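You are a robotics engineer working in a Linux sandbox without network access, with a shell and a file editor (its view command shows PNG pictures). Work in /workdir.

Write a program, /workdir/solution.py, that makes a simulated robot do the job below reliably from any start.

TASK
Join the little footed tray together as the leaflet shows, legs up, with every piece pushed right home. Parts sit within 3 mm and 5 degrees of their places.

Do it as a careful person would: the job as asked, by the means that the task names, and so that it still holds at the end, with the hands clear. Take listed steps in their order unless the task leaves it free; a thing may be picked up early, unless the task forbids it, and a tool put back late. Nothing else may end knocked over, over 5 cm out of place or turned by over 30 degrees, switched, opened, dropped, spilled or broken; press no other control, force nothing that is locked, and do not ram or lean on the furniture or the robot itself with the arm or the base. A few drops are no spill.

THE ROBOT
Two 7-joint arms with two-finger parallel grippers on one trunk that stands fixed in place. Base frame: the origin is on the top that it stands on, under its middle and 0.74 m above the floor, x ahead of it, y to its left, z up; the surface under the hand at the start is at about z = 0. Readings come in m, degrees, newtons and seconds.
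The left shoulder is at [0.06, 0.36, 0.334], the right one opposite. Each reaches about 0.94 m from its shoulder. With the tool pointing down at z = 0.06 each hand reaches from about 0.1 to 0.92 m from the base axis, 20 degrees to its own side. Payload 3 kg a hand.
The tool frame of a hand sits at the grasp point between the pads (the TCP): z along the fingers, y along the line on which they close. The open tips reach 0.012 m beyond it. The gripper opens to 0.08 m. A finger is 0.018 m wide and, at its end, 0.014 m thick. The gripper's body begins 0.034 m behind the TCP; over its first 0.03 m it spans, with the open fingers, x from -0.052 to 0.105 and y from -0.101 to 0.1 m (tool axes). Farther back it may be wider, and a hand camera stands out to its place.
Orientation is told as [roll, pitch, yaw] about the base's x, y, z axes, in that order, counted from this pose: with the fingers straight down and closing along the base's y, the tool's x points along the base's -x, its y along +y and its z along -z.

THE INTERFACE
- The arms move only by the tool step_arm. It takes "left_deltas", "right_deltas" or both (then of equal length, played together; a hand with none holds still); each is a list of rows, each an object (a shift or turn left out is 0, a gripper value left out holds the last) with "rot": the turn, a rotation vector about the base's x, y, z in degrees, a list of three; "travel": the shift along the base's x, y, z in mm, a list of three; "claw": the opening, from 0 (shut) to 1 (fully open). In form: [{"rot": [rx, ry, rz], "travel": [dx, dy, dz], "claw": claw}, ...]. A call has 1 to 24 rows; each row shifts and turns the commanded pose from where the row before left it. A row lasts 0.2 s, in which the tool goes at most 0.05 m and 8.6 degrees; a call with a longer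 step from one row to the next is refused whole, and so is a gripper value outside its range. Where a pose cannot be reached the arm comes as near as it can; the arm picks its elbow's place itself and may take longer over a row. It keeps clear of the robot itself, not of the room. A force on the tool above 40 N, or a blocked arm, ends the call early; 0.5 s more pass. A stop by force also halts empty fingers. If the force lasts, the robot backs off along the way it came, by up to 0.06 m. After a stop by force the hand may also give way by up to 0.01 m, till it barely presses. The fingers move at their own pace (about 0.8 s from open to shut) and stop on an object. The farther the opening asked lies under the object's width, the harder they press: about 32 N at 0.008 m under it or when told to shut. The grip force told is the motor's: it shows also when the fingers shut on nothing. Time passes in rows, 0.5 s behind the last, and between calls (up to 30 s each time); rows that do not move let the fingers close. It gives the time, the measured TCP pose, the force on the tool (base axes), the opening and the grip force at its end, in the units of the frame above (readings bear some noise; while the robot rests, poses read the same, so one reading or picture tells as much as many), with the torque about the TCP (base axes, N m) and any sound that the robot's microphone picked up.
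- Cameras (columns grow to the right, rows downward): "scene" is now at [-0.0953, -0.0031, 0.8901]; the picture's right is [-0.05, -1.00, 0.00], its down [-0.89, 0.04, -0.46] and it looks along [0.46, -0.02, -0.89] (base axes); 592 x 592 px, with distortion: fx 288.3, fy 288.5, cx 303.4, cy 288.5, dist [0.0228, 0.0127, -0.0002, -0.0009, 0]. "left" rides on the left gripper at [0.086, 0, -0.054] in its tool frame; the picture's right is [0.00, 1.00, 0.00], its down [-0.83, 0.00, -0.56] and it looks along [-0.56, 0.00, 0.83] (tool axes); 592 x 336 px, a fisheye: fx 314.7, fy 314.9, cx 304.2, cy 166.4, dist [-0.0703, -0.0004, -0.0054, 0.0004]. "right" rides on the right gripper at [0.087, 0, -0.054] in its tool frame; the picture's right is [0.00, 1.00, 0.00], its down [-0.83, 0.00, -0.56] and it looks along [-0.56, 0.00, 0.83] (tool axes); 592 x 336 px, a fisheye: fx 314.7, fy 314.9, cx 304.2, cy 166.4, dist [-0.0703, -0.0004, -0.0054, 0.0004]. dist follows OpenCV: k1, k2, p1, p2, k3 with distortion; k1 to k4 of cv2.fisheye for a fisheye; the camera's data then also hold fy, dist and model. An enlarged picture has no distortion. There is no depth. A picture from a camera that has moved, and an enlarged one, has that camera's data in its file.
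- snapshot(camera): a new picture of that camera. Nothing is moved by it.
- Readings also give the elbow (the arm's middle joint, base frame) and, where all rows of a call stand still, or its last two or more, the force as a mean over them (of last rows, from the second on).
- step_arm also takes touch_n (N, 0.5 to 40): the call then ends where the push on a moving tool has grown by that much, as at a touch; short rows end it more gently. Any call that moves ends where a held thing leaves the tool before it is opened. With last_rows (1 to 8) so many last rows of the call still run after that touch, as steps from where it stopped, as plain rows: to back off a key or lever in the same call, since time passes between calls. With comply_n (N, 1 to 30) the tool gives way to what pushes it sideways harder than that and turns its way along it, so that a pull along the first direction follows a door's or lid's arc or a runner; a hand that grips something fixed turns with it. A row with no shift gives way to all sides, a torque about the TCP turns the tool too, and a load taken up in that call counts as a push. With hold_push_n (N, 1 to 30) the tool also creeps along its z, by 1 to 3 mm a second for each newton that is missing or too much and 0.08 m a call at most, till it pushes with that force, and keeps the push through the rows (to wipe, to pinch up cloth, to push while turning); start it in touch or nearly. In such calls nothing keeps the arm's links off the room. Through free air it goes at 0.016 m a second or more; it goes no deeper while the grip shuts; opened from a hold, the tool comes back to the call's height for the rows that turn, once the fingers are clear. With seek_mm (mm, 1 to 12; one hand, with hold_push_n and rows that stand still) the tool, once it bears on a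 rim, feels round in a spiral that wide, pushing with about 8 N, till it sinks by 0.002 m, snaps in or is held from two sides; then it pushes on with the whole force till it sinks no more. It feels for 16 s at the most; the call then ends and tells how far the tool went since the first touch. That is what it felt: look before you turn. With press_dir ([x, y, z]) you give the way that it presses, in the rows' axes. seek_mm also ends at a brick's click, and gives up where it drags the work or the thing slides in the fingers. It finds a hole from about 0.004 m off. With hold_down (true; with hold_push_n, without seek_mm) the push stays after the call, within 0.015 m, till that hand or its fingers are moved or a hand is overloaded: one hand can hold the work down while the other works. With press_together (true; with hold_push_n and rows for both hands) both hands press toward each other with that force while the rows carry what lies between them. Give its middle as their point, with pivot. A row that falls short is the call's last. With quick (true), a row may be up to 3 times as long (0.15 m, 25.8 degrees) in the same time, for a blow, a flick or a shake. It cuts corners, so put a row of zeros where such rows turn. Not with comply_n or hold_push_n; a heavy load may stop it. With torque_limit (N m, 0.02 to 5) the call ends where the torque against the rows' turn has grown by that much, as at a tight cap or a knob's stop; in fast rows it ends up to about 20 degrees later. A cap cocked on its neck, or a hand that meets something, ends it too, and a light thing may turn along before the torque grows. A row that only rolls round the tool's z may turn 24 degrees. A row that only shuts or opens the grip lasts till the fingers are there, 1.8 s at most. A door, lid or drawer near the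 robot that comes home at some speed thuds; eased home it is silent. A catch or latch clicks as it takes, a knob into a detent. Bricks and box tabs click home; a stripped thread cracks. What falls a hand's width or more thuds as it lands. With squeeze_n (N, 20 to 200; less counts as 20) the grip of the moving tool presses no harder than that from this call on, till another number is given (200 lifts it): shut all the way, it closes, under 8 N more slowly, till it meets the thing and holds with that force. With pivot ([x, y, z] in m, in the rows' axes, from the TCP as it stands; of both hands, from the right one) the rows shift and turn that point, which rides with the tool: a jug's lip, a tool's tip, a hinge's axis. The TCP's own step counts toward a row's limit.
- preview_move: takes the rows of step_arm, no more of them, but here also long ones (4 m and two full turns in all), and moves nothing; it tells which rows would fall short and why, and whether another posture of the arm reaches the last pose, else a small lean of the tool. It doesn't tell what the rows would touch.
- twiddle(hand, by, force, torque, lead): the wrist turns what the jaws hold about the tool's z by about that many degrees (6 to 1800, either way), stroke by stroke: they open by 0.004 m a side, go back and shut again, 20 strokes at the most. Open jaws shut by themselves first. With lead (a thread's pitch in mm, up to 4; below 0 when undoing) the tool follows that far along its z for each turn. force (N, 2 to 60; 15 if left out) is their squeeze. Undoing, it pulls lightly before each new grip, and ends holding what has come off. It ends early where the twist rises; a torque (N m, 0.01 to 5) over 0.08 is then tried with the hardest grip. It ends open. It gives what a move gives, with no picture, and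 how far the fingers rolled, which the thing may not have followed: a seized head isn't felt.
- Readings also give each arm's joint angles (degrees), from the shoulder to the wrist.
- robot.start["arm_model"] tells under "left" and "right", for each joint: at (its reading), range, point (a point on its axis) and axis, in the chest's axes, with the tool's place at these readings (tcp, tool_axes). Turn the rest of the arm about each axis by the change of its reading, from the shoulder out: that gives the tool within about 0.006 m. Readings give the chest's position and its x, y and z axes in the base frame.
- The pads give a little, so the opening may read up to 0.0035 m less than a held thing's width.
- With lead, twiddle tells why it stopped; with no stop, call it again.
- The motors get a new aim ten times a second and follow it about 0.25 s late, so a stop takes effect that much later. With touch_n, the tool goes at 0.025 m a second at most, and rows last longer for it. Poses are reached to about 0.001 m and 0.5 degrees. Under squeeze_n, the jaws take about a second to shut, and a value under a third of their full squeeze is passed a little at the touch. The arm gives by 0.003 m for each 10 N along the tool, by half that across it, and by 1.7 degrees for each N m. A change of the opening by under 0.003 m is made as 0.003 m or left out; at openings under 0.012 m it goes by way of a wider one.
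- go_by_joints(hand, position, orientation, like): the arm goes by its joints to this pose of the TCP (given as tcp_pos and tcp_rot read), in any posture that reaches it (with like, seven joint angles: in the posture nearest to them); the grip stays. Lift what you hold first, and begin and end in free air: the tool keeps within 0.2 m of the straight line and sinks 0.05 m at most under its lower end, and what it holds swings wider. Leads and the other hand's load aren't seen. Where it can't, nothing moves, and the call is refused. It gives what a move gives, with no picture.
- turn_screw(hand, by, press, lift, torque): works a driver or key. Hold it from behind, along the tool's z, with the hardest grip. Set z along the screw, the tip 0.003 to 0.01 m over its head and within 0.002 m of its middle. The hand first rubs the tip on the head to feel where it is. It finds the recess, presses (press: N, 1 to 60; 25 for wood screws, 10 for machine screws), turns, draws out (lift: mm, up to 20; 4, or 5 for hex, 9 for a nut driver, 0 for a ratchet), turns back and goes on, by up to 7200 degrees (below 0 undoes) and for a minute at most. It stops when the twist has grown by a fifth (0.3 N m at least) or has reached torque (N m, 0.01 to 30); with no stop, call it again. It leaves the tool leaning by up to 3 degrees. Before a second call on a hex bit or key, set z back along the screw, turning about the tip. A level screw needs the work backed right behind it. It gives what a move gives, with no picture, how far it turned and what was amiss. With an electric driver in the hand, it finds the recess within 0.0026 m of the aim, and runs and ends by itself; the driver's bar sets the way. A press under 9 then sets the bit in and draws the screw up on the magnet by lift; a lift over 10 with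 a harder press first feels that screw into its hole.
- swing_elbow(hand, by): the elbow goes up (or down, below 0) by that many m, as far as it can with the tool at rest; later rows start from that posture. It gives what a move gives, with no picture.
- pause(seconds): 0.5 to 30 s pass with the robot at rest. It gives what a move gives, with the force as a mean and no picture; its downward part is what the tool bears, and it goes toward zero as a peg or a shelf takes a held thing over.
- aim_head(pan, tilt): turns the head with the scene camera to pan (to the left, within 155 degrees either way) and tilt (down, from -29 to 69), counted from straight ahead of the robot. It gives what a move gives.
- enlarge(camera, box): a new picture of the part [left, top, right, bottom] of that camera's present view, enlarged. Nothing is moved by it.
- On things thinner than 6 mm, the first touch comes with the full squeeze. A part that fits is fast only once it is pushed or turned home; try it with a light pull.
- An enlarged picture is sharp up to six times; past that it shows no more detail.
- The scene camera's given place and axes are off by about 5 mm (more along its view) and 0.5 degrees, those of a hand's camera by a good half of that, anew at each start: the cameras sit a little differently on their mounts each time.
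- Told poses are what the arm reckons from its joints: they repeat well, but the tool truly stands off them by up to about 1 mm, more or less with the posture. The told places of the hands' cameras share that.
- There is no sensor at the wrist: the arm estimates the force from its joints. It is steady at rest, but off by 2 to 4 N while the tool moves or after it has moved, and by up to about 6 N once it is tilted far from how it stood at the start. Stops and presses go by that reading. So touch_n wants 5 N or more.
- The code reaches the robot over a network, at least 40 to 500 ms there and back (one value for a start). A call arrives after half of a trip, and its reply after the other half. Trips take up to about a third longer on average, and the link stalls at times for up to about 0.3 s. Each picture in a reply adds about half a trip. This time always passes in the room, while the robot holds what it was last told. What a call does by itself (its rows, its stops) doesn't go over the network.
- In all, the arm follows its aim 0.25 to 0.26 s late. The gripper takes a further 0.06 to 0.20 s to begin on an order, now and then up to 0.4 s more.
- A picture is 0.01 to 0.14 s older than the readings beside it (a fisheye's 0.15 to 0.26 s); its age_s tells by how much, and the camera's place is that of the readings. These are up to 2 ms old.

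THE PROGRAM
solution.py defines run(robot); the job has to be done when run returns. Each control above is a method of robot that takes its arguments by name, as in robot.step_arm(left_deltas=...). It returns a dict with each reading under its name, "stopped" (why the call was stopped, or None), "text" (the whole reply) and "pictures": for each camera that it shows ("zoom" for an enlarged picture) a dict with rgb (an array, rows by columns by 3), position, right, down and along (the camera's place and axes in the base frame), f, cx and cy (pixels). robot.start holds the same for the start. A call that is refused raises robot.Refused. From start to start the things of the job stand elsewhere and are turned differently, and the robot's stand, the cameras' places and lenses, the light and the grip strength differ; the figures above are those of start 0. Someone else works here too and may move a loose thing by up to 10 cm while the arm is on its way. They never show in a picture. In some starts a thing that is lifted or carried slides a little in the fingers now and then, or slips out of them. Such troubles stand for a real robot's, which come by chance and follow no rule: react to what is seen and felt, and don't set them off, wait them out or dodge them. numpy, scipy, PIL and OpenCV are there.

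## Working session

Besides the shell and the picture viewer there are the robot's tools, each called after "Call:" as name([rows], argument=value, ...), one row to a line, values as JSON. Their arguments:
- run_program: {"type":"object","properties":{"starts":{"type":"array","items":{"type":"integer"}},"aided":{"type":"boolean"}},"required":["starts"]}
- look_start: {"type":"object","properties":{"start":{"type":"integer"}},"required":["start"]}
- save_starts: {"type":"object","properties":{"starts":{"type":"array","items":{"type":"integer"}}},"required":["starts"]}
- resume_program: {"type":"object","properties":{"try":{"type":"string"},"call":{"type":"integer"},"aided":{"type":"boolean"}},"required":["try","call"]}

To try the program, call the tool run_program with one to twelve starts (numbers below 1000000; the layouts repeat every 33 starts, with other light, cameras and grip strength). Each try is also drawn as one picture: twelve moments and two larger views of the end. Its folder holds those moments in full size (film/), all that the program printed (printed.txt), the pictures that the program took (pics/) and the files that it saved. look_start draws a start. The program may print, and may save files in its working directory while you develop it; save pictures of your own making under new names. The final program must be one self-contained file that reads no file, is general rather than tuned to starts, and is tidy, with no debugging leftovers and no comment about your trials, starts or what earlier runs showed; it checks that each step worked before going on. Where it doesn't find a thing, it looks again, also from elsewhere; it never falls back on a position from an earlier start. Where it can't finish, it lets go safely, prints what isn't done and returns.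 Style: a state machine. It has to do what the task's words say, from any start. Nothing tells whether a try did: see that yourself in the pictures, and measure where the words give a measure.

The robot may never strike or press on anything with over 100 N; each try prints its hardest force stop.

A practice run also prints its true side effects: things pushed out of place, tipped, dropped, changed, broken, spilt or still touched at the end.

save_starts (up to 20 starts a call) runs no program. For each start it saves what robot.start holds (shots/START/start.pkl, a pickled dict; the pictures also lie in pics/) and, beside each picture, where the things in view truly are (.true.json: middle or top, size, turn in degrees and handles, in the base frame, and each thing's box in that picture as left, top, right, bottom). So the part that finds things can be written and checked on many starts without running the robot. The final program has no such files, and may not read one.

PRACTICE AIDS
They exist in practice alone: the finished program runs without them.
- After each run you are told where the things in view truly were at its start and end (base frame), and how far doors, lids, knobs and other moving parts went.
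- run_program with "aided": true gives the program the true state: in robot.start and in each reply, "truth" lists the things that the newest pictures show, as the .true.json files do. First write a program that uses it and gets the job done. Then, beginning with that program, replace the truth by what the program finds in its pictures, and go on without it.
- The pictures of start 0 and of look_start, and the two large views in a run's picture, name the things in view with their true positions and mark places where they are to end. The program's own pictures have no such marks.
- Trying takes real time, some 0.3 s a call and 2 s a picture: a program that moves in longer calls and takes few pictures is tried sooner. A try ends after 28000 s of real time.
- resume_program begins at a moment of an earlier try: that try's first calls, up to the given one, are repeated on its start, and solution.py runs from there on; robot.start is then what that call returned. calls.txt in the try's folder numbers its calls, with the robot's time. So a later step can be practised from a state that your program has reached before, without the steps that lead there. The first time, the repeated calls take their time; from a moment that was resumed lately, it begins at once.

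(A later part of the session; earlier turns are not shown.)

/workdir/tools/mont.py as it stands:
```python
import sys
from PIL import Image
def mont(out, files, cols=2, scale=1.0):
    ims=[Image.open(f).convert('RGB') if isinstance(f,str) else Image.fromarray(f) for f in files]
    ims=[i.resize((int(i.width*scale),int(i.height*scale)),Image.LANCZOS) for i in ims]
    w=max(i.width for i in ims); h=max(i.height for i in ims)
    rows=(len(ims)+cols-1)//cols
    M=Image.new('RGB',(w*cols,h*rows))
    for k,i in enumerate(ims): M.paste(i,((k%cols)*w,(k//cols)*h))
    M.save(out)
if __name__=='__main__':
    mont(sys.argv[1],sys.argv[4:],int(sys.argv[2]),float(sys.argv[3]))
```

View /workdir/view/a.png

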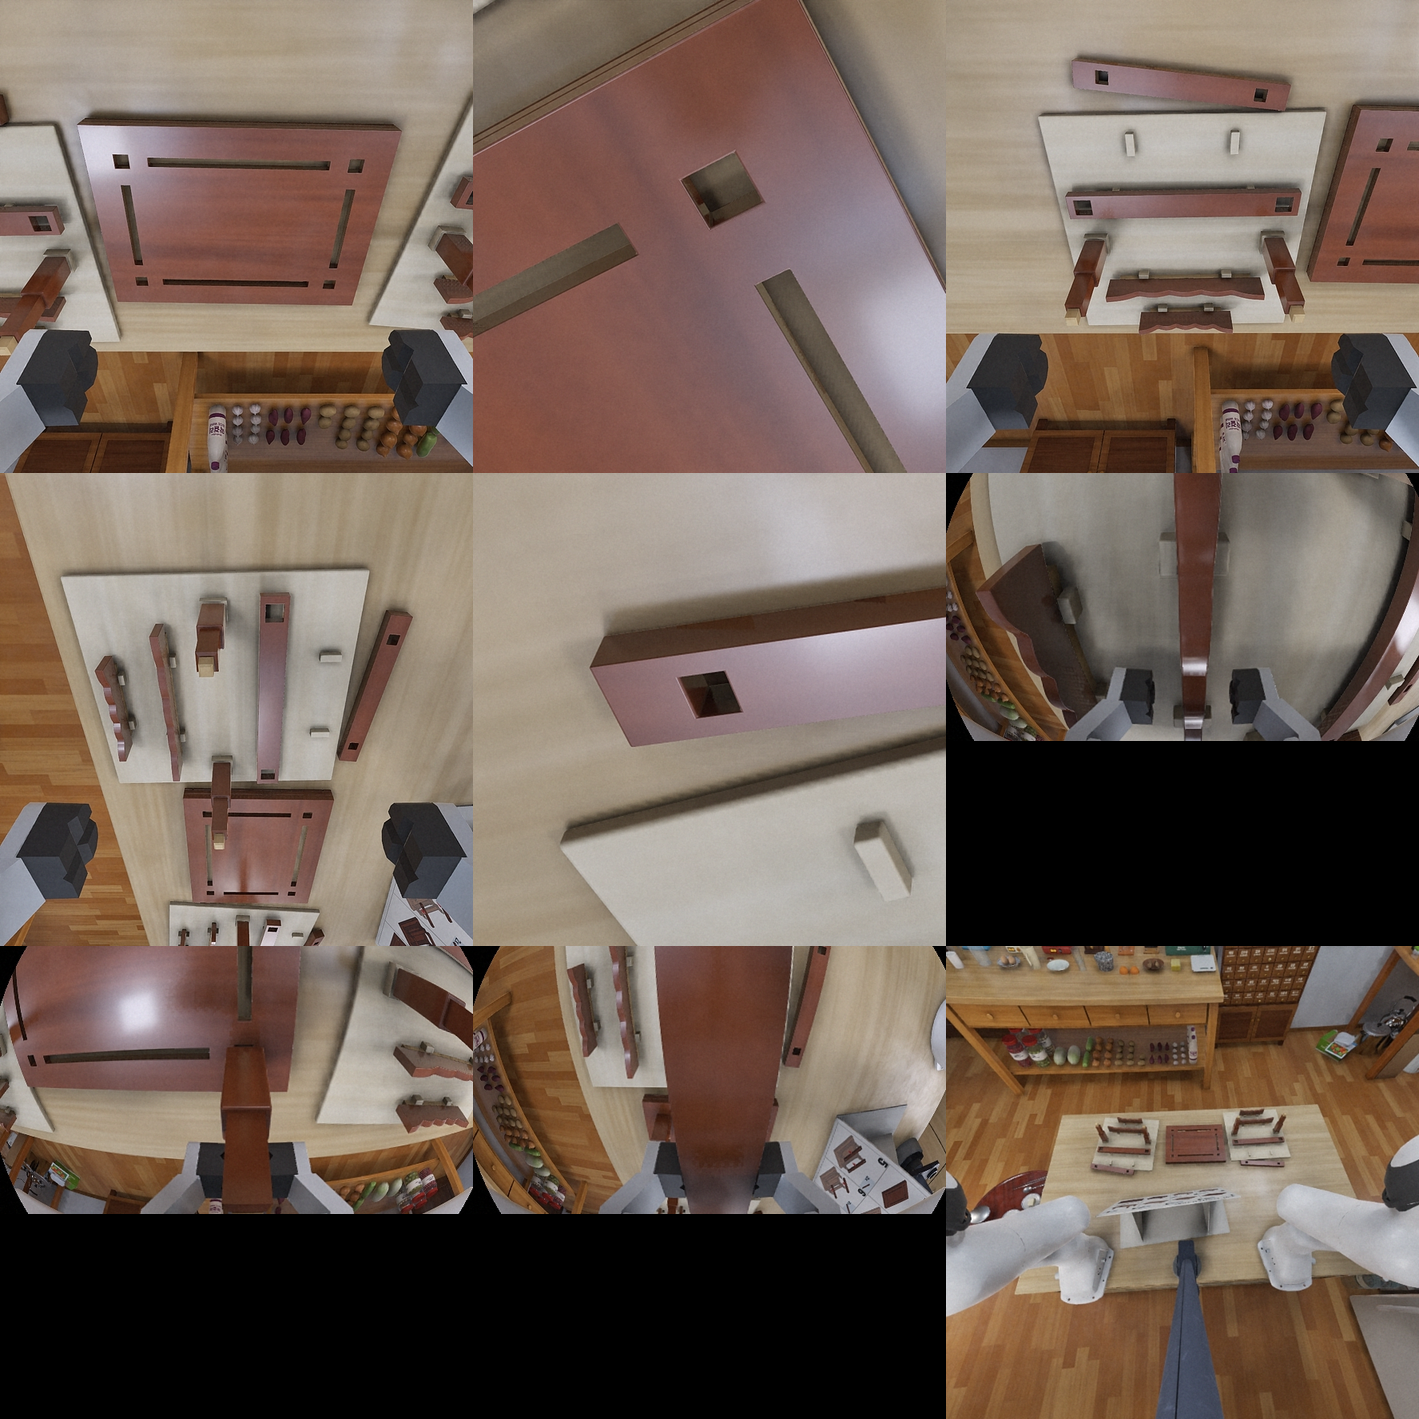

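View /workdir/view/b.png

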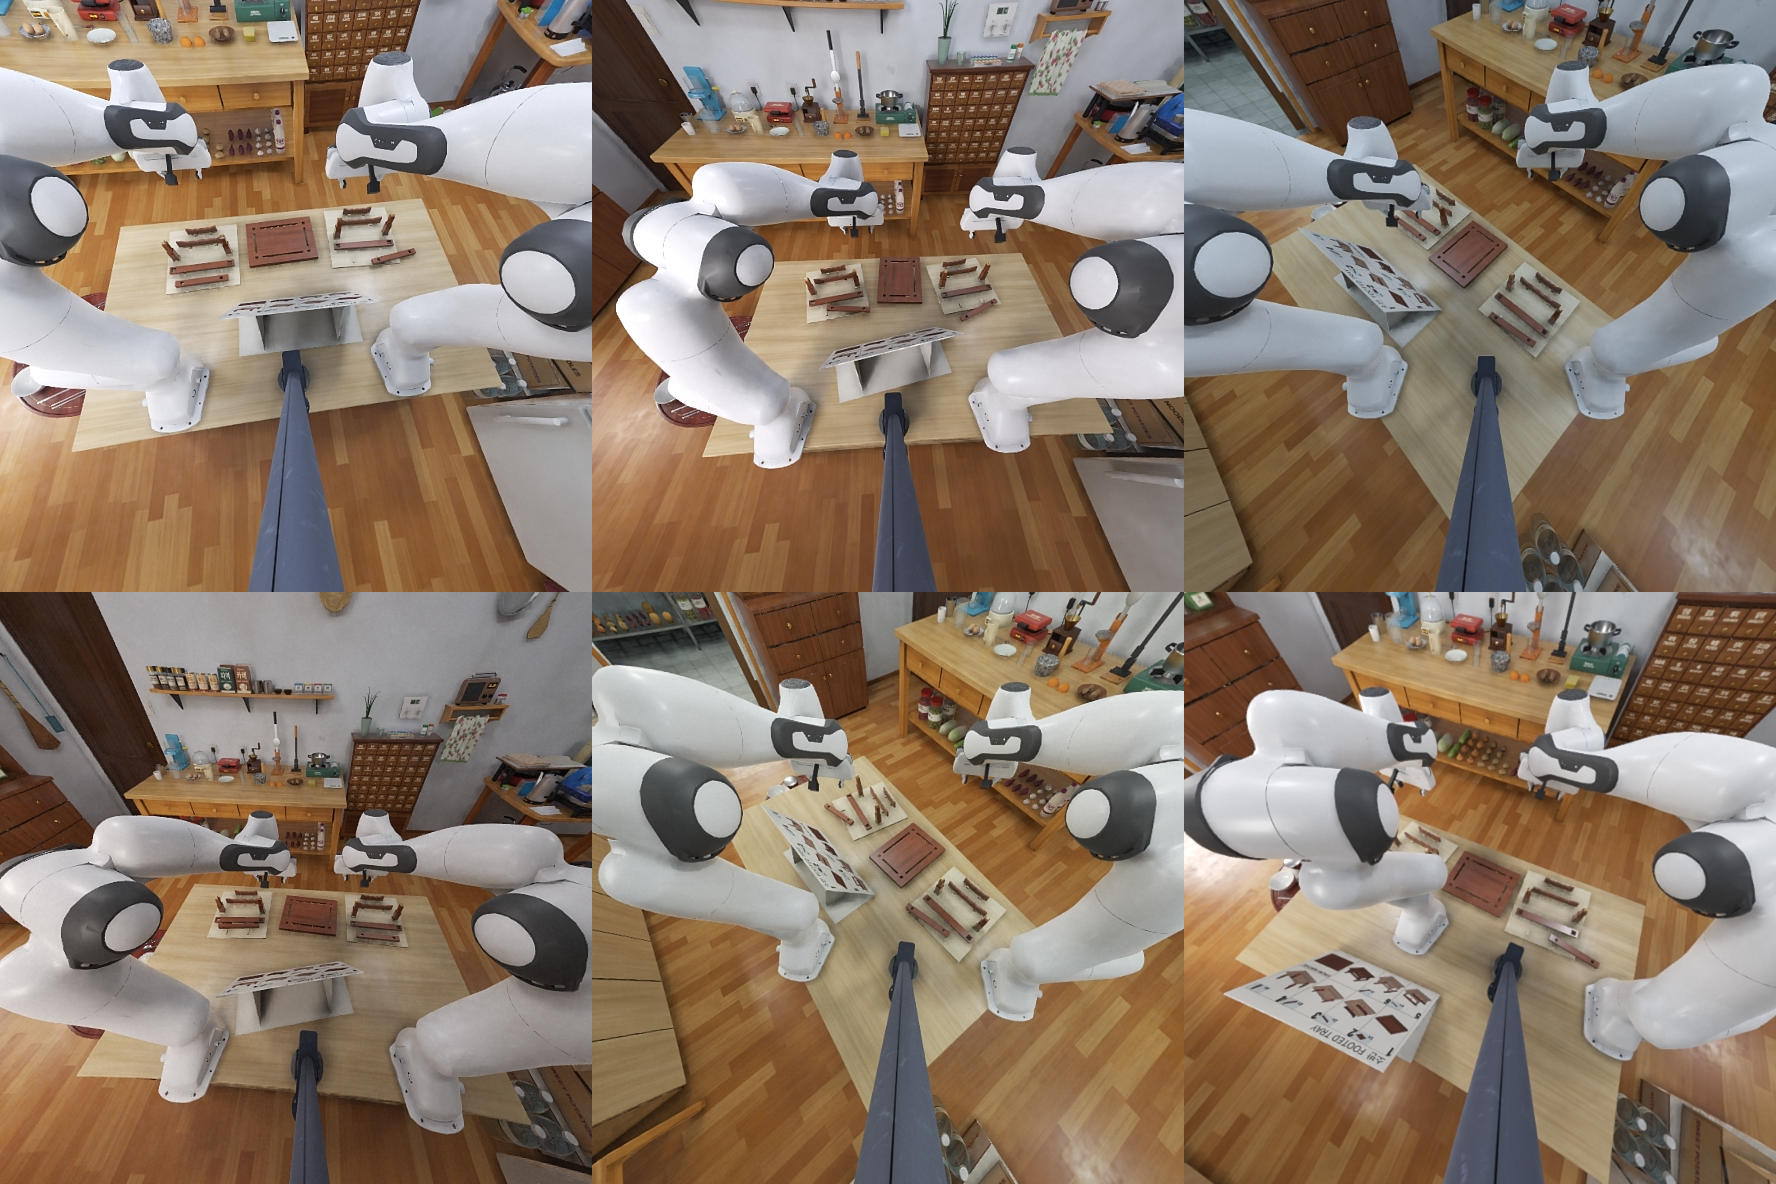

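```bash
mkdir -p /workdir/src && cd /workdir && cat > src/a_geometry.py <<'EOF'
"""Joins the little footed tray, legs up, in the order of its leaflet.

Lengths are in millimetres, angles in degrees and poses are 4x4 matrices in the base frame.
Every thing has a block model whose edges are fitted to the pictures; the same models keep the
hands clear. A state machine (class Assembler) takes the pieces one by one from look to check.
"""
import itertools
from collections import Counter, namedtuple
from functools import lru_cache

import cv2
import numpy as np
from scipy.spatial.transform import Rotation

# ---------------------------------------------------------------------------------------------
# Geometry
# ---------------------------------------------------------------------------------------------

X, Y, Z = np.eye(3)


def unit(vectors):
    return vectors / np.maximum(np.linalg.norm(vectors, axis=-1, keepdims=True), 1e-9)


def pose(position=(0, 0, 0), axes=np.eye(3)):
    result = np.eye(4)
    result[:3, :3], result[:3, 3] = axes, position
    return result


def shift(x=0.0, y=0.0, z=0.0):
    return pose((x, y, z))


def motion(twist):
    """The pose for a shift (first three numbers) and a rotation vector (last three)."""
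    return pose(twist[:3], Rotation.from_rotvec(twist[3:], degrees=True).as_matrix())


def turn(axis, angle):
    return motion(np.r_[0, 0, 0, np.asarray(axis) * angle])


def inverse(frame):
    return pose(-frame[:3, :3].T @ frame[:3, 3], frame[:3, :3].T)


def transform(frame, points):
    return points @ frame[:3, :3].T + frame[:3, 3]


def difference(start, end):
    """Shift and rotation vector, in base axes, that lead from one pose to the other."""
    rotation = Rotation.from_matrix(end[:3, :3] @ start[:3, :3].T)
    return np.r_[end[:3, 3] - start[:3, 3], rotation.as_rotvec(degrees=True)]


def displaced(frame, twist):
    """The pose after a shift and a rotation about its own origin, both in base axes."""
    return pose(frame[:3, 3] + twist[:3], motion(twist)[:3, :3] @ frame[:3, :3])


def apart(first, second):
    """Distance and angle between two poses."""
    return np.linalg.norm(difference(first, second).reshape(2, 3), axis=1)


def angle_between(first, second):
    return np.degrees(np.arccos(np.clip(unit(first) @ unit(second), -1, 1)))


def swing(start, end):
    """The shortest rotation that takes one direction to the other."""
    return turn(unit(np.cross(start, end)), angle_between(start, end))


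def heading(vector):
    return np.degrees(np.arctan2(vector[1], vector[0]))


def wrapped(angle, middle=0.0):
    return (angle - middle + 180) % 360 - 180 + middle


def levelled(frame):
    """The pose that stands flat on the table below the given one."""
    return shift(*frame[:2, 3]) @ turn(Z, heading(frame[:3, 0]))


def ramp(value, low, high):
    return np.clip((value - low) / (high - low), 0, 1)


# ---------------------------------------------------------------------------------------------
# Block models
# ---------------------------------------------------------------------------------------------

PLAIN, VAGUE, RED = 0.0, 0.5, 1.0  # how red a surface looks; the pieces are lacquered red


def block(length, width, bottom, top, x=0.0, y=0.0, tone=RED):
    return [x - length / 2, y - width / 2, bottom, x + length / 2, y + width / 2, top, tone]


def loop(corners):
    return list(zip(corners, corners[1:] + corners[:1]))


def rim(box, z):
    x0, y0, _, x1, y1 = box[:5]
    return loop([(x0, y0, z), (x1, y0, z), (x1, y1, z), (x0, y1, z)])


def wireframe(box):
    bottom, top = rim(box, box[2]), rim(box, box[5])
    return bottom + top + [(low[0], high[0]) for low, high in zip(bottom, top)]


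class Shape:
    """Axis-parallel blocks, and points along the lines that show as edges in a picture."""

    def __init__(self, blocks, lines=(), slack=1.0):
        self.blocks = np.array(blocks, float)
        self.low, self.high, self.tones = self.blocks[:, :3], self.blocks[:, 3:6], self.blocks[:, 6]
        self.bounds = self.low.min(0), self.high.max(0)
        self.middle = np.mean(self.bounds, 0)
        self.corners = np.array(list(itertools.product(*np.transpose(self.bounds))))
        self.lines = np.array(lines, float).reshape(-1, 2, 3)
        self.slack = slack  # how deep a line may lie within the blocks
        points, tangents = [], []
        for start, end in self.lines:
            count = int(np.clip(np.sqrt(np.linalg.norm(end - start)) * 1.5, 2, 22))
            points += [start + (end - start) * (k + 1) / (count + 1) for k in range(count)]
            tangents += [unit(end - start)] * count
        self.points, self.tangents = np.reshape(points, (-1, 3)), np.reshape(tangents, (-1, 3))


class Thing:
    def __init__(self, name, shape, where):
        self.name, self.shape, self.pose = name, shape, where

    @property
    def middle(self):
        return transform(self.pose, self.shape.middle)


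def entry_depths(origin, rays, low, high):
    """Where each ray enters each block; infinite where it misses."""
    steps = 1 / np.where(np.abs(rays) < 1e-9, 1e-9, rays)
    near, far = 0.0, np.inf
    for axis in range(3):
        first = steps[:, axis, None] * (low[:, axis] - origin[axis])
        second = steps[:, axis, None] * (high[:, axis] - origin[axis])
        near = np.maximum(near, np.minimum(first, second))
        far = np.minimum(far, np.maximum(first, second))
    return np.where(near < far, near, np.inf)


def cast(origin, rays, things):
    """Depth and tone of what each ray meets first."""
    depth, tone = np.full(len(rays), np.inf), np.full(len(rays), PLAIN)
    for thing in things:
        shape = thing.shape
        start, local = transform(inverse(thing.pose), origin), rays @ thing.pose[:3, :3]
        outer = entry_depths(start, local, shape.bounds[0][None], shape.bounds[1][None])[:, 0]
        index = np.flatnonzero(outer < depth)
        depths = entry_depths(start, local[index], shape.low, shape.high)
        nearer = depths.min(1) < depth[index]
        depth[index[nearer]] = depths.min(1)[nearer]
        tone[index[nearer]] = shape.tones[depths.argmin(1)[nearer]]
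    return depth, tone


def clearance(shape, poses, things):
    """The least room between a shape, at any of the poses, and the things (separating axes)."""
    least = 100.0
    for thing in things:
        local = inverse(thing.pose) @ np.reshape(poses, (-1, 4, 4))
        corners = shape.corners @ local[:, :3, :3].transpose(0, 2, 1) + local[:, None, :3, 3]
        low, high = thing.shape.bounds
        local = local[np.maximum(corners.min(1) - high, low - corners.max(1)).max(1) < least]
        if not len(local):
            continue
        own = local[:, :3, :3].transpose(0, 2, 1)
        fixed = np.broadcast_to(np.eye(3), own.shape)
        crossed = unit(np.cross(own[:, :, None], fixed[:, None])).reshape(-1, 9, 3)
        axes = np.concatenate([own, fixed, crossed], 1).transpose(0, 2, 1)
        middles = (shape.low + shape.high) / 2 @ own + local[:, None, :3, 3]
        radii = (shape.high - shape.low) / 2 @ np.abs(own @ axes)
        other_middles = (thing.shape.low + thing.shape.high) / 2 @ axes
        other_radii = (thing.shape.high - thing.shape.low) / 2 @ np.abs(axes)
        gaps = np.abs((middles @ axes)[:, :, None] - other_middles[:, None])
        gaps -= radii[:, :, None] + other_radii[:, None]
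        usable = np.linalg.norm(axes, axis=1)[:, None, None] > 0.5
        least = min(least, np.where(usable, gaps, -np.inf).max(3).min())
    return least


# ---------------------------------------------------------------------------------------------
# The tray, its boards and its leaflet. A shape's origin is the middle of its underside.
# ---------------------------------------------------------------------------------------------

APRON_PROFILE = ((0, .15, .2, .3, .4, .5, .6, .75, .85, 1),
                 (32.5, 30.3, 29, 31.5, 33, 32.2, 30.7, 35.9, 38, 39.7))


def panel_shape():
    plate = block(270, 204, 0, 20)
    holes = [block(12.8, 12.8, 19, 20.05, x, y, PLAIN) for x in (-103, 103) for y in (-70, 70)]
    holes += [block(160, 8.7, 19, 20.05, 0, y, PLAIN) for y in (-70, 70)]
    holes += [block(8.7, 94, 19, 20.05, x, 0, PLAIN) for x in (-103, 103)]
    return Shape([plate] + holes, [line for box in [plate] + holes for line in rim(box, 20)])


def apron_shape(length):
    half = [(share * length / 2, height) for share, height in zip(*APRON_PROFILE)]
    top = [(-x, height) for x, height in half[:0:-1]] + half
    tongue = block(length - 24, 8, 0, 8, tone=PLAIN)
    blocks = [block(x1 - x0, 8, 8, (z0 + z1) / 2, (x0 + x1) / 2)
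              for (x0, z0), (x1, z1) in zip(top, top[1:])]
    lines = rim(tongue, 0)
    for y in (-4, 4):
        lines += loop([(-length / 2, y, 8)] + [(x, y, z) for x, z in top] + [(length / 2, y, 8)])
        lines += [((x, y, 0), (x, y, 8)) for x in (tongue[0], tongue[3])]
    for x in (-length / 2, length / 2):
        for z in (8, half[-1][1]):
            lines += [((x, -4, z), (x, 0, z)), ((x, 0, z), (x, 4, z))] * 2
    return Shape(blocks + [tongue], lines, slack=3.0)


def leg_shape():
    blocks = [block(12, 12, 0, 8, tone=PLAIN), block(21.6, 21.6, 8, 64), block(15.8, 15.8, 64, 108),
              block(10, 10, 108, 121, tone=PLAIN)]
    return Shape(blocks, [line for box in blocks for line in wireframe(box)])


def bar_shape(length, width, height, hole, spacing):
    bar = block(length, width, 0, height)
    holes = [block(hole, hole, -0.05, height + 0.05, x, 0, VAGUE) for x in (-spacing, spacing)]
    rims = [line for box in holes for z in (0, height) for line in rim(box, z)]
    return Shape([bar] + holes, wireframe(bar) + rims)


def board_shape():
    plate = block(270, 285, 0, 8, tone=PLAIN)
    rests = ((8, 22, 16, 50, 116), (10, 37, 16, 71, 55), (26, 26, 18, 100, -2),
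             (12, 22, 17, 50, -55), (12, 22, 17, 30, -112))
    blocks = [block(length, width, 8, top, side * x, y, PLAIN)
              for length, width, top, x, y in rests for side in (-1, 1)]
    return Shape([plate] + blocks, rim(plate, 8))


def leaflet_shape():
    plate = block(420, 193, 0, 4, tone=VAGUE)
    steps = np.linspace((-96.5, 2), (55, 263), 21)
    sheet = [[-210, y0 - 2, z0, 210, y1 + 2, z1, VAGUE] for (y0, z0), (y1, z1) in zip(steps, steps[1:])]
    edges = loop([(-210, -96.5, 2), (210, -96.5, 2), (210, 55, 263), (-210, 55, 263)])
    return Shape([plate] + sheet, rim(plate, 4) + edges, slack=30.0)


PANEL, BOARD, LEAFLET = panel_shape(), board_shape(), leaflet_shape()
EOF
cat > src/b_kinds.py <<'EOF'

# A hold: the axis that the fingers close along, the point between them and the width there.
Hold = namedtuple('Hold', 'axis point width')


class Kind:
    """One sort of piece: its shape, its places on the panel and how it may be held."""

    def __init__(self, name, shape, places, symmetries, holds, entry, shelf=(), long_axis=X):
        self.name, self.shape, self.places, self.symmetries = name, shape, places, symmetries
        self.holds = holds
        self.entry = entry  # how far above its place it first meets the joint
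        self.shelf = shelf  # where such pieces are laid out on a board
        self.long_axis = long_axis


def apron_holds(length, offsets):
    faces = [Hold(Y, np.array([side * x, 0, 24.0]), 8) for x in offsets for side in (-1, 1)]
    edges = [Hold(Z, np.array([share * length / 2, 0, height / 2]), height)
             for share, height in ((-0.4, 33), (0.4, 33))]
    return faces + edges


def bar_holds(width, height, offsets):
    return [Hold(axis, np.array([side * x, 0, height / 2]), across)
            for axis, across in ((Y, width), (Z, height)) for x in offsets for side in (-1, 1)]


HALF_TURNS = [np.eye(4), turn(Z, 180)]
QUARTER_TURNS = [turn(Z, angle) for angle in (0, 90, 180, 270)]
CROSSWISE = turn(Z, 90)


def either_way_up(height):
    return HALF_TURNS + [spin @ shift(z=height) @ turn(X, 180) for spin in HALF_TURNS]


LONG_APRON = Kind('long apron', apron_shape(183), [shift(0, y, 12) for y in (-70, 70)], HALF_TURNS,
                  apron_holds(183, (17, 36)), 8, [shift(0, -55, 8)])
SHORT_APRON = Kind('short apron', apron_shape(117), [shift(x, 0, 12) @ CROSSWISE for x in (-103, 103)],
                   HALF_TURNS, apron_holds(117, (2, 24, 36)), 8, [shift(0, -112, 8)])
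LEG = Kind('leg', leg_shape(), [shift(x, y, 12) for x in (-103, 103) for y in (-70, 70)], QUARTER_TURNS,
           [Hold(axis, np.array([0, 0, z]), width) for z, width in ((95.0, 16), (36.0, 22)) for axis in (X, Y)],
           8, [shift(x, -2, 10) for x in (-100, 100)], long_axis=Z)
STRETCHER = Kind('stretcher', bar_shape(238, 27, 11, 17, 103), [shift(0, y, 76) for y in (-70, 70)],
                 either_way_up(11), bar_holds(27, 11, (35, 48, 20, 2)), 57, [shift(0, 55, 16)])
RUNNER = Kind('foot runner', bar_shape(190, 22, 14, 11, 70),
              [shift(x, 0, 120) @ CROSSWISE for x in (-103, 103)],
              either_way_up(14), bar_holds(22, 14, (4, 18, 32, 46)), 13)
LEAFLET_ORDER = (LONG_APRON, SHORT_APRON, LEG, STRETCHER, RUNNER)


class Piece(Thing):
    def __init__(self, kind, where):
        super().__init__(kind.name, kind.shape, where)
        self.kind = kind
        self.place = None  # its number among the kind's places, once it is joined
        self.lost = False
        self.failures = 0


# ---------------------------------------------------------------------------------------------
# The robot's own body
# ---------------------------------------------------------------------------------------------

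FULL_OPENING = 80.0
FINGER_TIP = 12.0
TOOL_DOWN = pose(axes=np.diag([-1.0, 1.0, -1.0]))
HAND_CAMERA = np.array([86.0, 0.0, -54.0])
HAND_CAMERA_AXIS = np.array([-0.563, 0.0, 0.827])

PALM = Shape([block(46, 202, -105, -34, tone=VAGUE), block(64, 64, -110, -88, tone=VAGUE),
              block(90, 90, -200, -106, tone=VAGUE), block(66, 160, -146, -106, 55, tone=VAGUE),
              block(36, 28, -81, -43, 93, tone=VAGUE), block(62, 16, -98, -63, 53, tone=VAGUE),
              block(32, 36, -79, -40, -38, tone=VAGUE)])
WRIST = Shape([block(200, 160, -290, -145, 55, tone=VAGUE)])  # its x points to the shoulder


@lru_cache(maxsize=None)
def fingers_shape(gap):
    return Shape([block(18, thickness, top, bottom, 0, side * (gap + thickness) / 2, PLAIN)
                  for thickness, top, bottom in ((14, -12, FINGER_TIP), (21, -22, -12), (27, -34, -22))
                  for side in (-1, 1)])


TABLE = Thing('table', Shape([block(4000, 4000, -100, 0, tone=PLAIN)]), np.eye(4))
TRUNK = Thing('trunk', Shape([block(130, 130, 0, 420, tone=VAGUE)]
                             + [block(230, 190, 0, 140, 20, y, VAGUE) for y in (-360, 360)]
                             + [block(150, 150, 140, 420, 60, y, VAGUE) for y in (-360, 360)]), np.eye(4))
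EOF
cat > src/c_vision.py <<'EOF'


# ---------------------------------------------------------------------------------------------
# Pictures, and fitting the models to them
# ---------------------------------------------------------------------------------------------

MOUNT_DOUBT = np.array([4, 4, 5, 0.5, 0.5, 0.5])  # of a camera's told pose, in its own axes
SHOT_DOUBT = np.array([0.3, 0.3, 0.3, 0.07, 0.07, 0.07])  # what differs from picture to picture


def undistorted(picture):
    """The picture as a pinhole camera would take it: colours, valid pixels, focal length, centre."""
    rgb, focal = picture['rgb'], picture['f']
    centre = np.array([picture['cx'], picture['cy']])
    size, valid = np.array(rgb.shape[1::-1]), np.ones(rgb.shape[:2], np.uint8)
    if picture.get('model') not in ('fisheye', 'radial'):
        return rgb, valid, focal, centre
    fisheye = picture['model'] == 'fisheye'
    border = np.array([90, 24]) * fisheye
    lens = np.array([[focal, 0, centre[0]], [0, picture['fy'], centre[1]], [0, 0, 1]])
    centre = centre + border
    pinhole = np.array([[focal, 0, centre[0]], [0, focal, centre[1]], [0, 0, 1]])
    make_maps = cv2.fisheye.initUndistortRectifyMap if fisheye else cv2.initUndistortRectifyMap
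    maps = make_maps(lens, np.array(picture['dist'], float), np.eye(3), pinhole,
                     tuple(int(n) for n in size + 2 * border), cv2.CV_32FC1)
    rgb = cv2.remap(rgb, *maps, cv2.INTER_CUBIC, borderMode=cv2.BORDER_REPLICATE)
    return rgb, cv2.remap(valid, *maps, cv2.INTER_NEAREST), focal, centre


class View:
    """A picture with its camera's pose. The mount error is shared by all views of a camera."""

    def __init__(self, picture, mount_error, screens=()):
        rgb, valid, self.focal, self.centre = undistorted(picture)
        axes = np.transpose([picture[name] for name in ('right', 'down', 'along')])
        self.told = pose(np.array(picture['position']) * 1000, Rotation.from_matrix(axes).as_matrix())
        self.mount_error, self.shot_error = mount_error, np.zeros(6)
        self.screens = list(screens)  # parts of the robot that hide things
        self.valid = cv2.erode(valid, np.ones((7, 7), np.uint8), borderValue=0).astype(np.float32)
        rgb = rgb.astype(np.float32)
        redness = np.log(cv2.GaussianBlur(rgb, (0, 0), 0.8) + 12) @ np.float32([1, -1.6, 0.6])
        counts, steps = np.histogram(redness, 22, (-0.14, 0.08))
        self.image = np.dstack([rgb, redness - np.float32(steps[counts.argmax()] + 0.005)])

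    @property
    def pose(self):
        return self.told @ motion(self.mount_error + self.shot_error)

    def project(self, points):
        local = transform(inverse(self.pose), points)
        return local[..., :2] / np.maximum(local[..., 2:], 1) * self.focal + self.centre

    def rays(self, pixels):
        local = np.c_[(pixels - self.centre) / self.focal, np.ones(len(pixels))]
        return unit(local) @ self.pose[:3, :3].T


def lookup(image, pixels, border=cv2.BORDER_CONSTANT):
    """The image's values at an array (rows, columns, 2) of pixel positions."""
    return cv2.remap(image, pixels.astype(np.float32), None, cv2.INTER_LINEAR, borderMode=border)


class Edges:
    """The edge points of some things that a view can see, and the picture's edges near each."""

    PEAKS = 8

    def __init__(self, view, things, scenery):
        self.view, self.things = view, things
        points = np.concatenate([transform(t.pose, t.shape.points) for t in things])
        tangents = np.concatenate([t.shape.tangents @ t.pose[:3, :3].T for t in things])
        owners = np.concatenate([np.full(len(t.shape.points), n) for n, t in enumerate(things)])
        slacks = np.array([t.shape.slack for t in things])[owners]
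        solids = things + [t for t in scenery if t not in things] + view.screens
        eye = view.pose[:3, 3]
        ranges, rays = np.linalg.norm(points - eye, axis=1), unit(points - eye)
        across = np.cross(rays, tangents)
        seen = (lookup(view.valid, view.project(points)[None])[0] > 0.99) & (rays @ view.pose[:3, 2] > 0.3)
        seen &= (np.linalg.norm(across, axis=1) > 0.2) & (points[:, 2] > -3)
        seen[seen] = cast(eye, rays[seen], solids)[0] > (ranges - slacks)[seen]
        self.points, self.tangents, self.owners = points[seen], tangents[seen], owners[seen]
        across = unit(across[seen])
        self.pixels = view.project(self.points)
        self.along = unit(view.project(self.points + 0.1 * self.tangents) - self.pixels)
        self.normal = self.along[:, ::-1] * [1, -1]
        scale = ((view.project(self.points + 0.1 * across) - self.pixels) * self.normal).sum(1) * 10
        self.gradient = across * scale[:, None]  # pixels along the normal for each mm of shift
        self.tones = [cast(eye, view.rays(self.pixels + side * self.normal), solids)[1] for side in (-2, 2)]
        self.offsets = self.strengths = None

    def jacobian(self, frame):
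        """Pixels that each point moves along its normal for a twist about the given frame."""
        moments = np.radians(np.cross(self.points - frame[:3, 3], self.gradient))
        return np.c_[self.gradient @ frame[:3, :3], moments @ frame[:3, :3]]

    def scan(self, reach):
        """Finds the strongest edges along each normal; those with the wrong colours count less."""
        steps = np.arange(-int(reach) - 4, int(reach) + 4.1, 0.5)
        line = self.pixels[:, None] + self.normal[:, None] * steps[:, None]
        profile = np.mean([lookup(self.view.image, line + side * self.along[:, None], cv2.BORDER_REPLICATE)
                           for side in (-2, -1, 0, 1, 2)], 0)
        rgb, redness = profile[..., :3], profile[..., 3]
        slope = np.linalg.norm(rgb[:, 7:-4] - rgb[:, 4:-7], axis=2)
        slope = (slope[:, 1:] + slope[:, :-1]) / 2
        left, middle, right = slope[:, :-2], slope[:, 1:-1], slope[:, 2:]
        offsets = steps[7:-7] + 0.25 * (left - right) / np.minimum(left - 2 * middle + right, -1e-6)
        contrast = middle / (rgb[:, 7:-7].mean(2) + 40)
        strengths = contrast ** 2 / (contrast ** 2 + 0.13 ** 2) * (middle > left) * (middle >= right)
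        before, after = redness[:, 2:-12], redness[:, 12:-2]
        first, second = (tone[:, None] for tone in self.tones)
        fitting = np.select(
            [np.abs(first - second) == 1, np.maximum(first, second) == RED, first + second == PLAIN],
            [ramp((before - after) * (first - second), -0.02, 0.1), ramp(np.maximum(before, after), 0.03, 0.14),
             1 - ramp(np.maximum(before, after), 0.08, 0.2)], 1.0)
        strengths = strengths * (0.12 + 0.88 * fitting)
        best = np.argsort(-strengths, axis=1)[:, :self.PEAKS]
        self.offsets, self.strengths = (np.take_along_axis(a, best, 1) for a in (offsets, strengths))

    def likelihoods(self, moved, blur):
        return self.strengths * np.exp(-0.5 * np.minimum(((self.offsets - moved[:, None]) / blur) ** 2, 60))


class Shifting:
    """Unknown: a rigid motion of some things, with its doubt along and about the frame's axes."""

    def __init__(self, things, doubt, frame=None):
        self.things, self.doubt, self.value = things, np.array(doubt, float), np.zeros(6)
        self.frame = shift(*things[0].middle) if frame is None else frame

    def jacobian(self, edges):
        moved = np.array([thing in self.things for thing in edges.things])[edges.owners]
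        return edges.jacobian(self.frame) * moved[:, None] if moved.any() else None

    def advance(self, step):
        change = self.frame @ motion(step) @ inverse(self.frame)
        for thing in self.things:
            thing.pose = change @ thing.pose
        self.frame, self.value = change @ self.frame, self.value + step


class CameraError:
    """Unknown: the error of a camera's mount or of a single shot (value is that very array)."""

    def __init__(self, value, doubt):
        self.value, self.doubt = value, np.array(doubt, float)

    def jacobian(self, edges):
        view = edges.view
        return -edges.jacobian(view.pose) if self.value is view.mount_error or self.value is view.shot_error else None

    def advance(self, step):
        self.value += step


def climb(score, starts, steps, rounds, rng):
    """Random hill climbing from many starts at once; gives the results, best first."""
    for number in range(rounds):
        noise = rng.normal(size=(len(starts), 12, 6)) * steps * 0.82 ** number
        noise *= rng.random(noise.shape) < 0.6
        noise[:, 0] = 0
        trials = starts[:, None] + noise
        scores = score(trials.reshape(-1, 6)).reshape(len(starts), -1)
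        starts = trials[np.arange(len(starts)), scores.argmax(1)]
    return starts[np.argsort(-scores.max(1))]


def visible_edges(views, things, scenery):
    return [edges for edges in (Edges(view, things, scenery) for view in views) if len(edges.points)]


def search(views, things, scenery, unknown, share):
    """Finds the best value of one unknown within a share of its doubt."""
    rng, spread, terms = np.random.default_rng(0), unknown.doubt * share, []
    for edges in visible_edges(views, things, scenery):
        jacobian = unknown.jacobian(edges)
        if jacobian is None:
            continue
        reach = int(np.clip(2.5 * np.percentile(np.linalg.norm(jacobian * spread, axis=1), 85), 4, 70))
        edges.scan(reach)
        chosen = rng.permutation(len(jacobian))[:350]
        table = np.transpose([edges.likelihoods(np.full(len(jacobian), step), max(1, reach / 16)).max(1)
                              for step in range(-reach, reach + 1)])
        terms.append((jacobian[chosen], np.pad(table[chosen], ((0, 0), (1, 1))), reach))
    if not terms:
        return

    def score(steps):
        total = sum(table[np.arange(len(table)), np.clip(steps @ jacobian.T + reach + 1.5, 0, 2 * reach + 2)
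                          .astype(int)].mean(1) for jacobian, table, reach in terms)
        return total / len(terms) - 0.004 * (((steps + unknown.value) / unknown.doubt) ** 2).sum(1)

    starts = np.r_[np.zeros((1, 6)), rng.normal(size=(2500, 6)) * spread * rng.uniform(0.2, 1.3, (2500, 1))]
    starts = starts[np.argsort(-score(starts))[:24]]
    unknown.advance(climb(score, starts, spread * 0.4, 14, rng)[0])


def refine(views, things, scenery, unknowns, blurs=(1.5, 0.8)):
    """Adjusts all the unknowns together, each edge point drawn to the picture's edges near it."""
    stiffness = np.concatenate([unknown.doubt for unknown in unknowns]) ** -2.0
    for blur in blurs:
        terms = []
        for edges in visible_edges(views, things, scenery):
            edges.scan(3 * blur + 1)
            parts = [(n, unknown.jacobian(edges)) for n, unknown in enumerate(unknowns)]
            parts = [(np.arange(6) + 6 * n, jacobian) for n, jacobian in parts if jacobian is not None]
            if parts:
                terms.append((edges, np.concatenate([p[0] for p in parts]), np.hstack([p[1] for p in parts])))
        values, step = np.concatenate([unknown.value for unknown in unknowns]), np.zeros(len(stiffness))
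        for width in np.linspace(blur, 0.6 * blur, 6):
            matrix, vector = np.diag(stiffness), -stiffness * values
            for edges, columns, jacobian in terms:
                shares = edges.likelihoods(jacobian @ step[columns], width)
                shares /= shares.sum(1, keepdims=True) + 0.25
                matrix[np.ix_(columns, columns)] += jacobian.T * shares.sum(1) @ jacobian
                vector[columns] += jacobian.T @ (shares * edges.offsets).sum(1)
            step = np.linalg.solve(matrix, vector)
        for unknown, part in zip(unknowns, step.reshape(-1, 6)):
            unknown.advance(part)


def agreement(views, thing, scenery):
    """How well the pictures show the thing at its pose, 0 to 1; edges of each direction count alike."""
    matches, directions = [], []
    for edges in visible_edges(views, [thing], scenery):
        edges.scan(3)
        matches.append(edges.likelihoods(np.zeros(len(edges.points)), 1.1).max(1))
        directions.append(np.abs(edges.tangents @ thing.pose[:3, :3]).argmax(1))
    if not matches:
        return 0.0
    matches, directions = np.concatenate(matches), np.concatenate(directions)
    counts, sums = np.bincount(directions, minlength=3), np.bincount(directions, matches, 3)
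    weights = np.minimum(counts, 15 * len(views))
    return float(weights @ (sums / np.maximum(counts, 1)) / max(weights.sum(), 15))


def fit(views, things, scenery, unknown):
    """Searches and refines one unknown."""
    for share in (1.0, 0.3):
        search(views, things, scenery, unknown, share)
    refine(views, things, scenery, [unknown])


def track(views, things, scenery, doubt, frame=None):
    """Moves the things together to where the pictures show them; gives the first one's agreement."""
    fit(views, things, scenery, Shifting(things, doubt, frame))
    return agreement(views, things[0], scenery)
EOF
cat > tools/dv.py <<'EOF'
# offline helpers: load the program's pieces and draw fits
import glob,pickle,sys,json,time
sys.path.insert(0,'/workdir/tools')
from mont import mont
exec(compile(''.join(open(f).read() for f in sorted(glob.glob('/workdir/src/[a-y]_*.py'))),'main','exec'))
np.set_printoptions(precision=2,suppress=True,linewidth=160)
def draw(view,things,scenery=(),scale=1):
    im=np.clip(view.image[...,:3],0,255).astype(np.uint8).copy()
    if scale!=1: im=cv2.resize(im,None,fx=scale,fy=scale,interpolation=cv2.INTER_CUBIC)
    for e in visible_edges([view],list(things),list(scenery)):
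        e.scan(3); m=e.likelihoods(np.zeros(len(e.points)),1.1).max(1)
        for u,k in zip(e.pixels,m):
            u=(u+.5)*scale-.5
            cv2.circle(im,(int(u[0]*16),int(u[1]*16)),16,(0,255,0) if k>.4 else (255,255,0) if k>.15 else (0,120,255),-1,cv2.LINE_AA,4)
    return im
def desc(T):
    return '%s rpy %s'%(T[:3,3].round(1),Rotation.from_matrix(T[:3,:3]).as_euler('xyz',degrees=True).round(2))
def ld(f): return pickle.load(open(f,'rb'))
def pic(f): return list(ld(f)['pictures'].values())[0]
def tool_of(s,h): return pose(np.array(s[h+'_tcp_pos'])*1000,Rotation.from_euler('xyz',s[h+'_tcp_rot'],degrees=True).as_matrix())@TOOL_DOWN
EOF
cat > t1.py <<'EOF'
exec(open('/workdir/tools/dv.py').read())
mount=np.zeros(6)
def V(f):
    d=ld(f); s=d['state']; return View(pic(f),mount,[Thing('f',fingers_shape(round(s['right_finger_gap']*1000)),tool_of(s,'right'))])
vs=[V('runs/007_start0/%s.pkl'%n) for n in ('p0','p1','p2','p3','b0','b1','b2','b3')]
panel=Thing('panel',PANEL,shift(537,-65)@turn(Z,90))
board=Thing('board',BOARD,shift(581,-354)@turn(Z,90))
pieces=[Piece(k,board.pose@s) for k in LEAFLET_ORDER for s in k.shelf]
allt=[panel,board]+pieces
t=time.time()
for v in vs:
    fit([v],allt,[],CameraError(v.shot_error,MOUNT_DOUBT*1.3)); print(v.shot_error,[round(agreement([v],x,allt),2) for x in allt])
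print(time.time()-t)
unk=[CameraError(mount,MOUNT_DOUBT),Shifting([panel],(20,20,.5,.1,.1,5)),Shifting([board]+pieces,(20,20,.5,.1,.1,5))]+[Shifting([p],(1,1,.3,.4,.4,1)) for p in pieces]+[CameraError(v.shot_error,SHOT_DOUBT) for v in vs]
refine(vs,allt,[],unk,(3,2,1.2,0.8))
print(time.time()-t,mount)
for x in allt: print(x.name,desc(x.pose),desc(inverse(board.pose)@x.pose),round(agreement(vs,x,allt),2))
for v in vs: print(v.shot_error)
mont('view/a.png',[draw(v,allt) for v in (vs[0],vs[2],vs[4],vs[7])],2,1.2)
EOF
python t1.py
```

```text
[-8.28  5.03  6.91 -0.67  0.6  -0.56] [0.65, 0.45, 0.45, 0.13, 0.0, 0.52, 0.43]
[-12.17   4.57   5.96  -0.79   1.23  -0.92] [0.66, 0.46, 0.36, 0.09, 0.0, 0.71, 0.35]
[-9.56  3.35  5.43 -0.65  0.67 -1.04] [0.81, 0.3, 0.0, 0.0, 0.0, 0.6, 0.1]
[-4.29  2.95  3.59 -0.39  0.17 -1.34] [0.74, 0.28, 0.0, 0.0, 0.0, 0.57, 0.11]
[ 1.12  9.56  4.72  0.04 -0.57  0.75] [0.47, 0.84, 0.84, 0.84, 0.67, 0.65, 0.84]
[-1.36  7.21  3.65 -0.25 -0.11  0.95] [0.44, 0.86, 0.72, 0.79, 0.68, 0.7, 0.79]
[-0.73  8.09  4.27 -0.08 -0.34  0.88] [0.29, 0.81, 0.83, 0.85, 0.71, 0.66, 0.75]
[-0.74  6.16  3.52 -0.12 -0.27  0.82] [0.23, 0.8, 0.72, 0.75, 0.74, 0.7, 0.75]
0.921658992767334
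1.2983760833740234 [-1.79  4.48  4.36 -0.46  0.07 -0.06]
panel [534.2 -62.2   0.3] rpy [-0.07 -0.07 88.79] [291.4  39.8   0.8] rpy [-0.02  0.   -2.23] 0.73
board [ 579.2 -352.9   -0.8] rpy [-0.05 -0.07 91.02] [0. 0. 0.] rpy [0. 0. 0.] 0.93
long apron [ 634.4 -351.9    7.9] rpy [-0.06  0.02 90.96] [  0.  -55.2   8.7] rpy [-0.01  0.09 -0.06] 0.76
short apron [ 691.6 -350.8    7.8] rpy [ 0.02 -0.   90.88] [   0.1 -112.4    8.6] rpy [ 0.07  0.07 -0.14] 0.8
leg [ 582.8 -452.9    8.4] rpy [ 0.02 -0.08 91.18] [-100.    -1.8    9.4] rpy [ 0.07 -0.01  0.16] 0.72
leg [ 579.2 -252.6    8.5] rpy [ 0.01 -0.12 91.05] [100.3  -1.8   9.2] rpy [ 0.06 -0.05  0.04] 0.72
stretcher [ 524.2 -353.8   15.8] rpy [-0.01 -0.08 91.06] [ 0.1 55.  16.7] rpy [ 0.03 -0.02  0.04] 0.8
[-0.13  0.12  0.08 -0.01 -0.05  0.05]
[ 0.1  -0.04  0.28  0.03  0.   -0.02]
[-0.02  0.11  0.07 -0.02 -0.02  0.01]
[ 0.02  0.08 -0.   -0.05  0.07 -0.02]
[-0.15  0.12  0.11  0.03 -0.05  0.04]
[ 0.16 -0.32 -0.37  0.01 -0.01 -0.02]
[-0.02 -0.06  0.05 -0.03  0.01 -0.  ]
[ 0.03  0.02 -0.21  0.02  0.06 -0.04]
```

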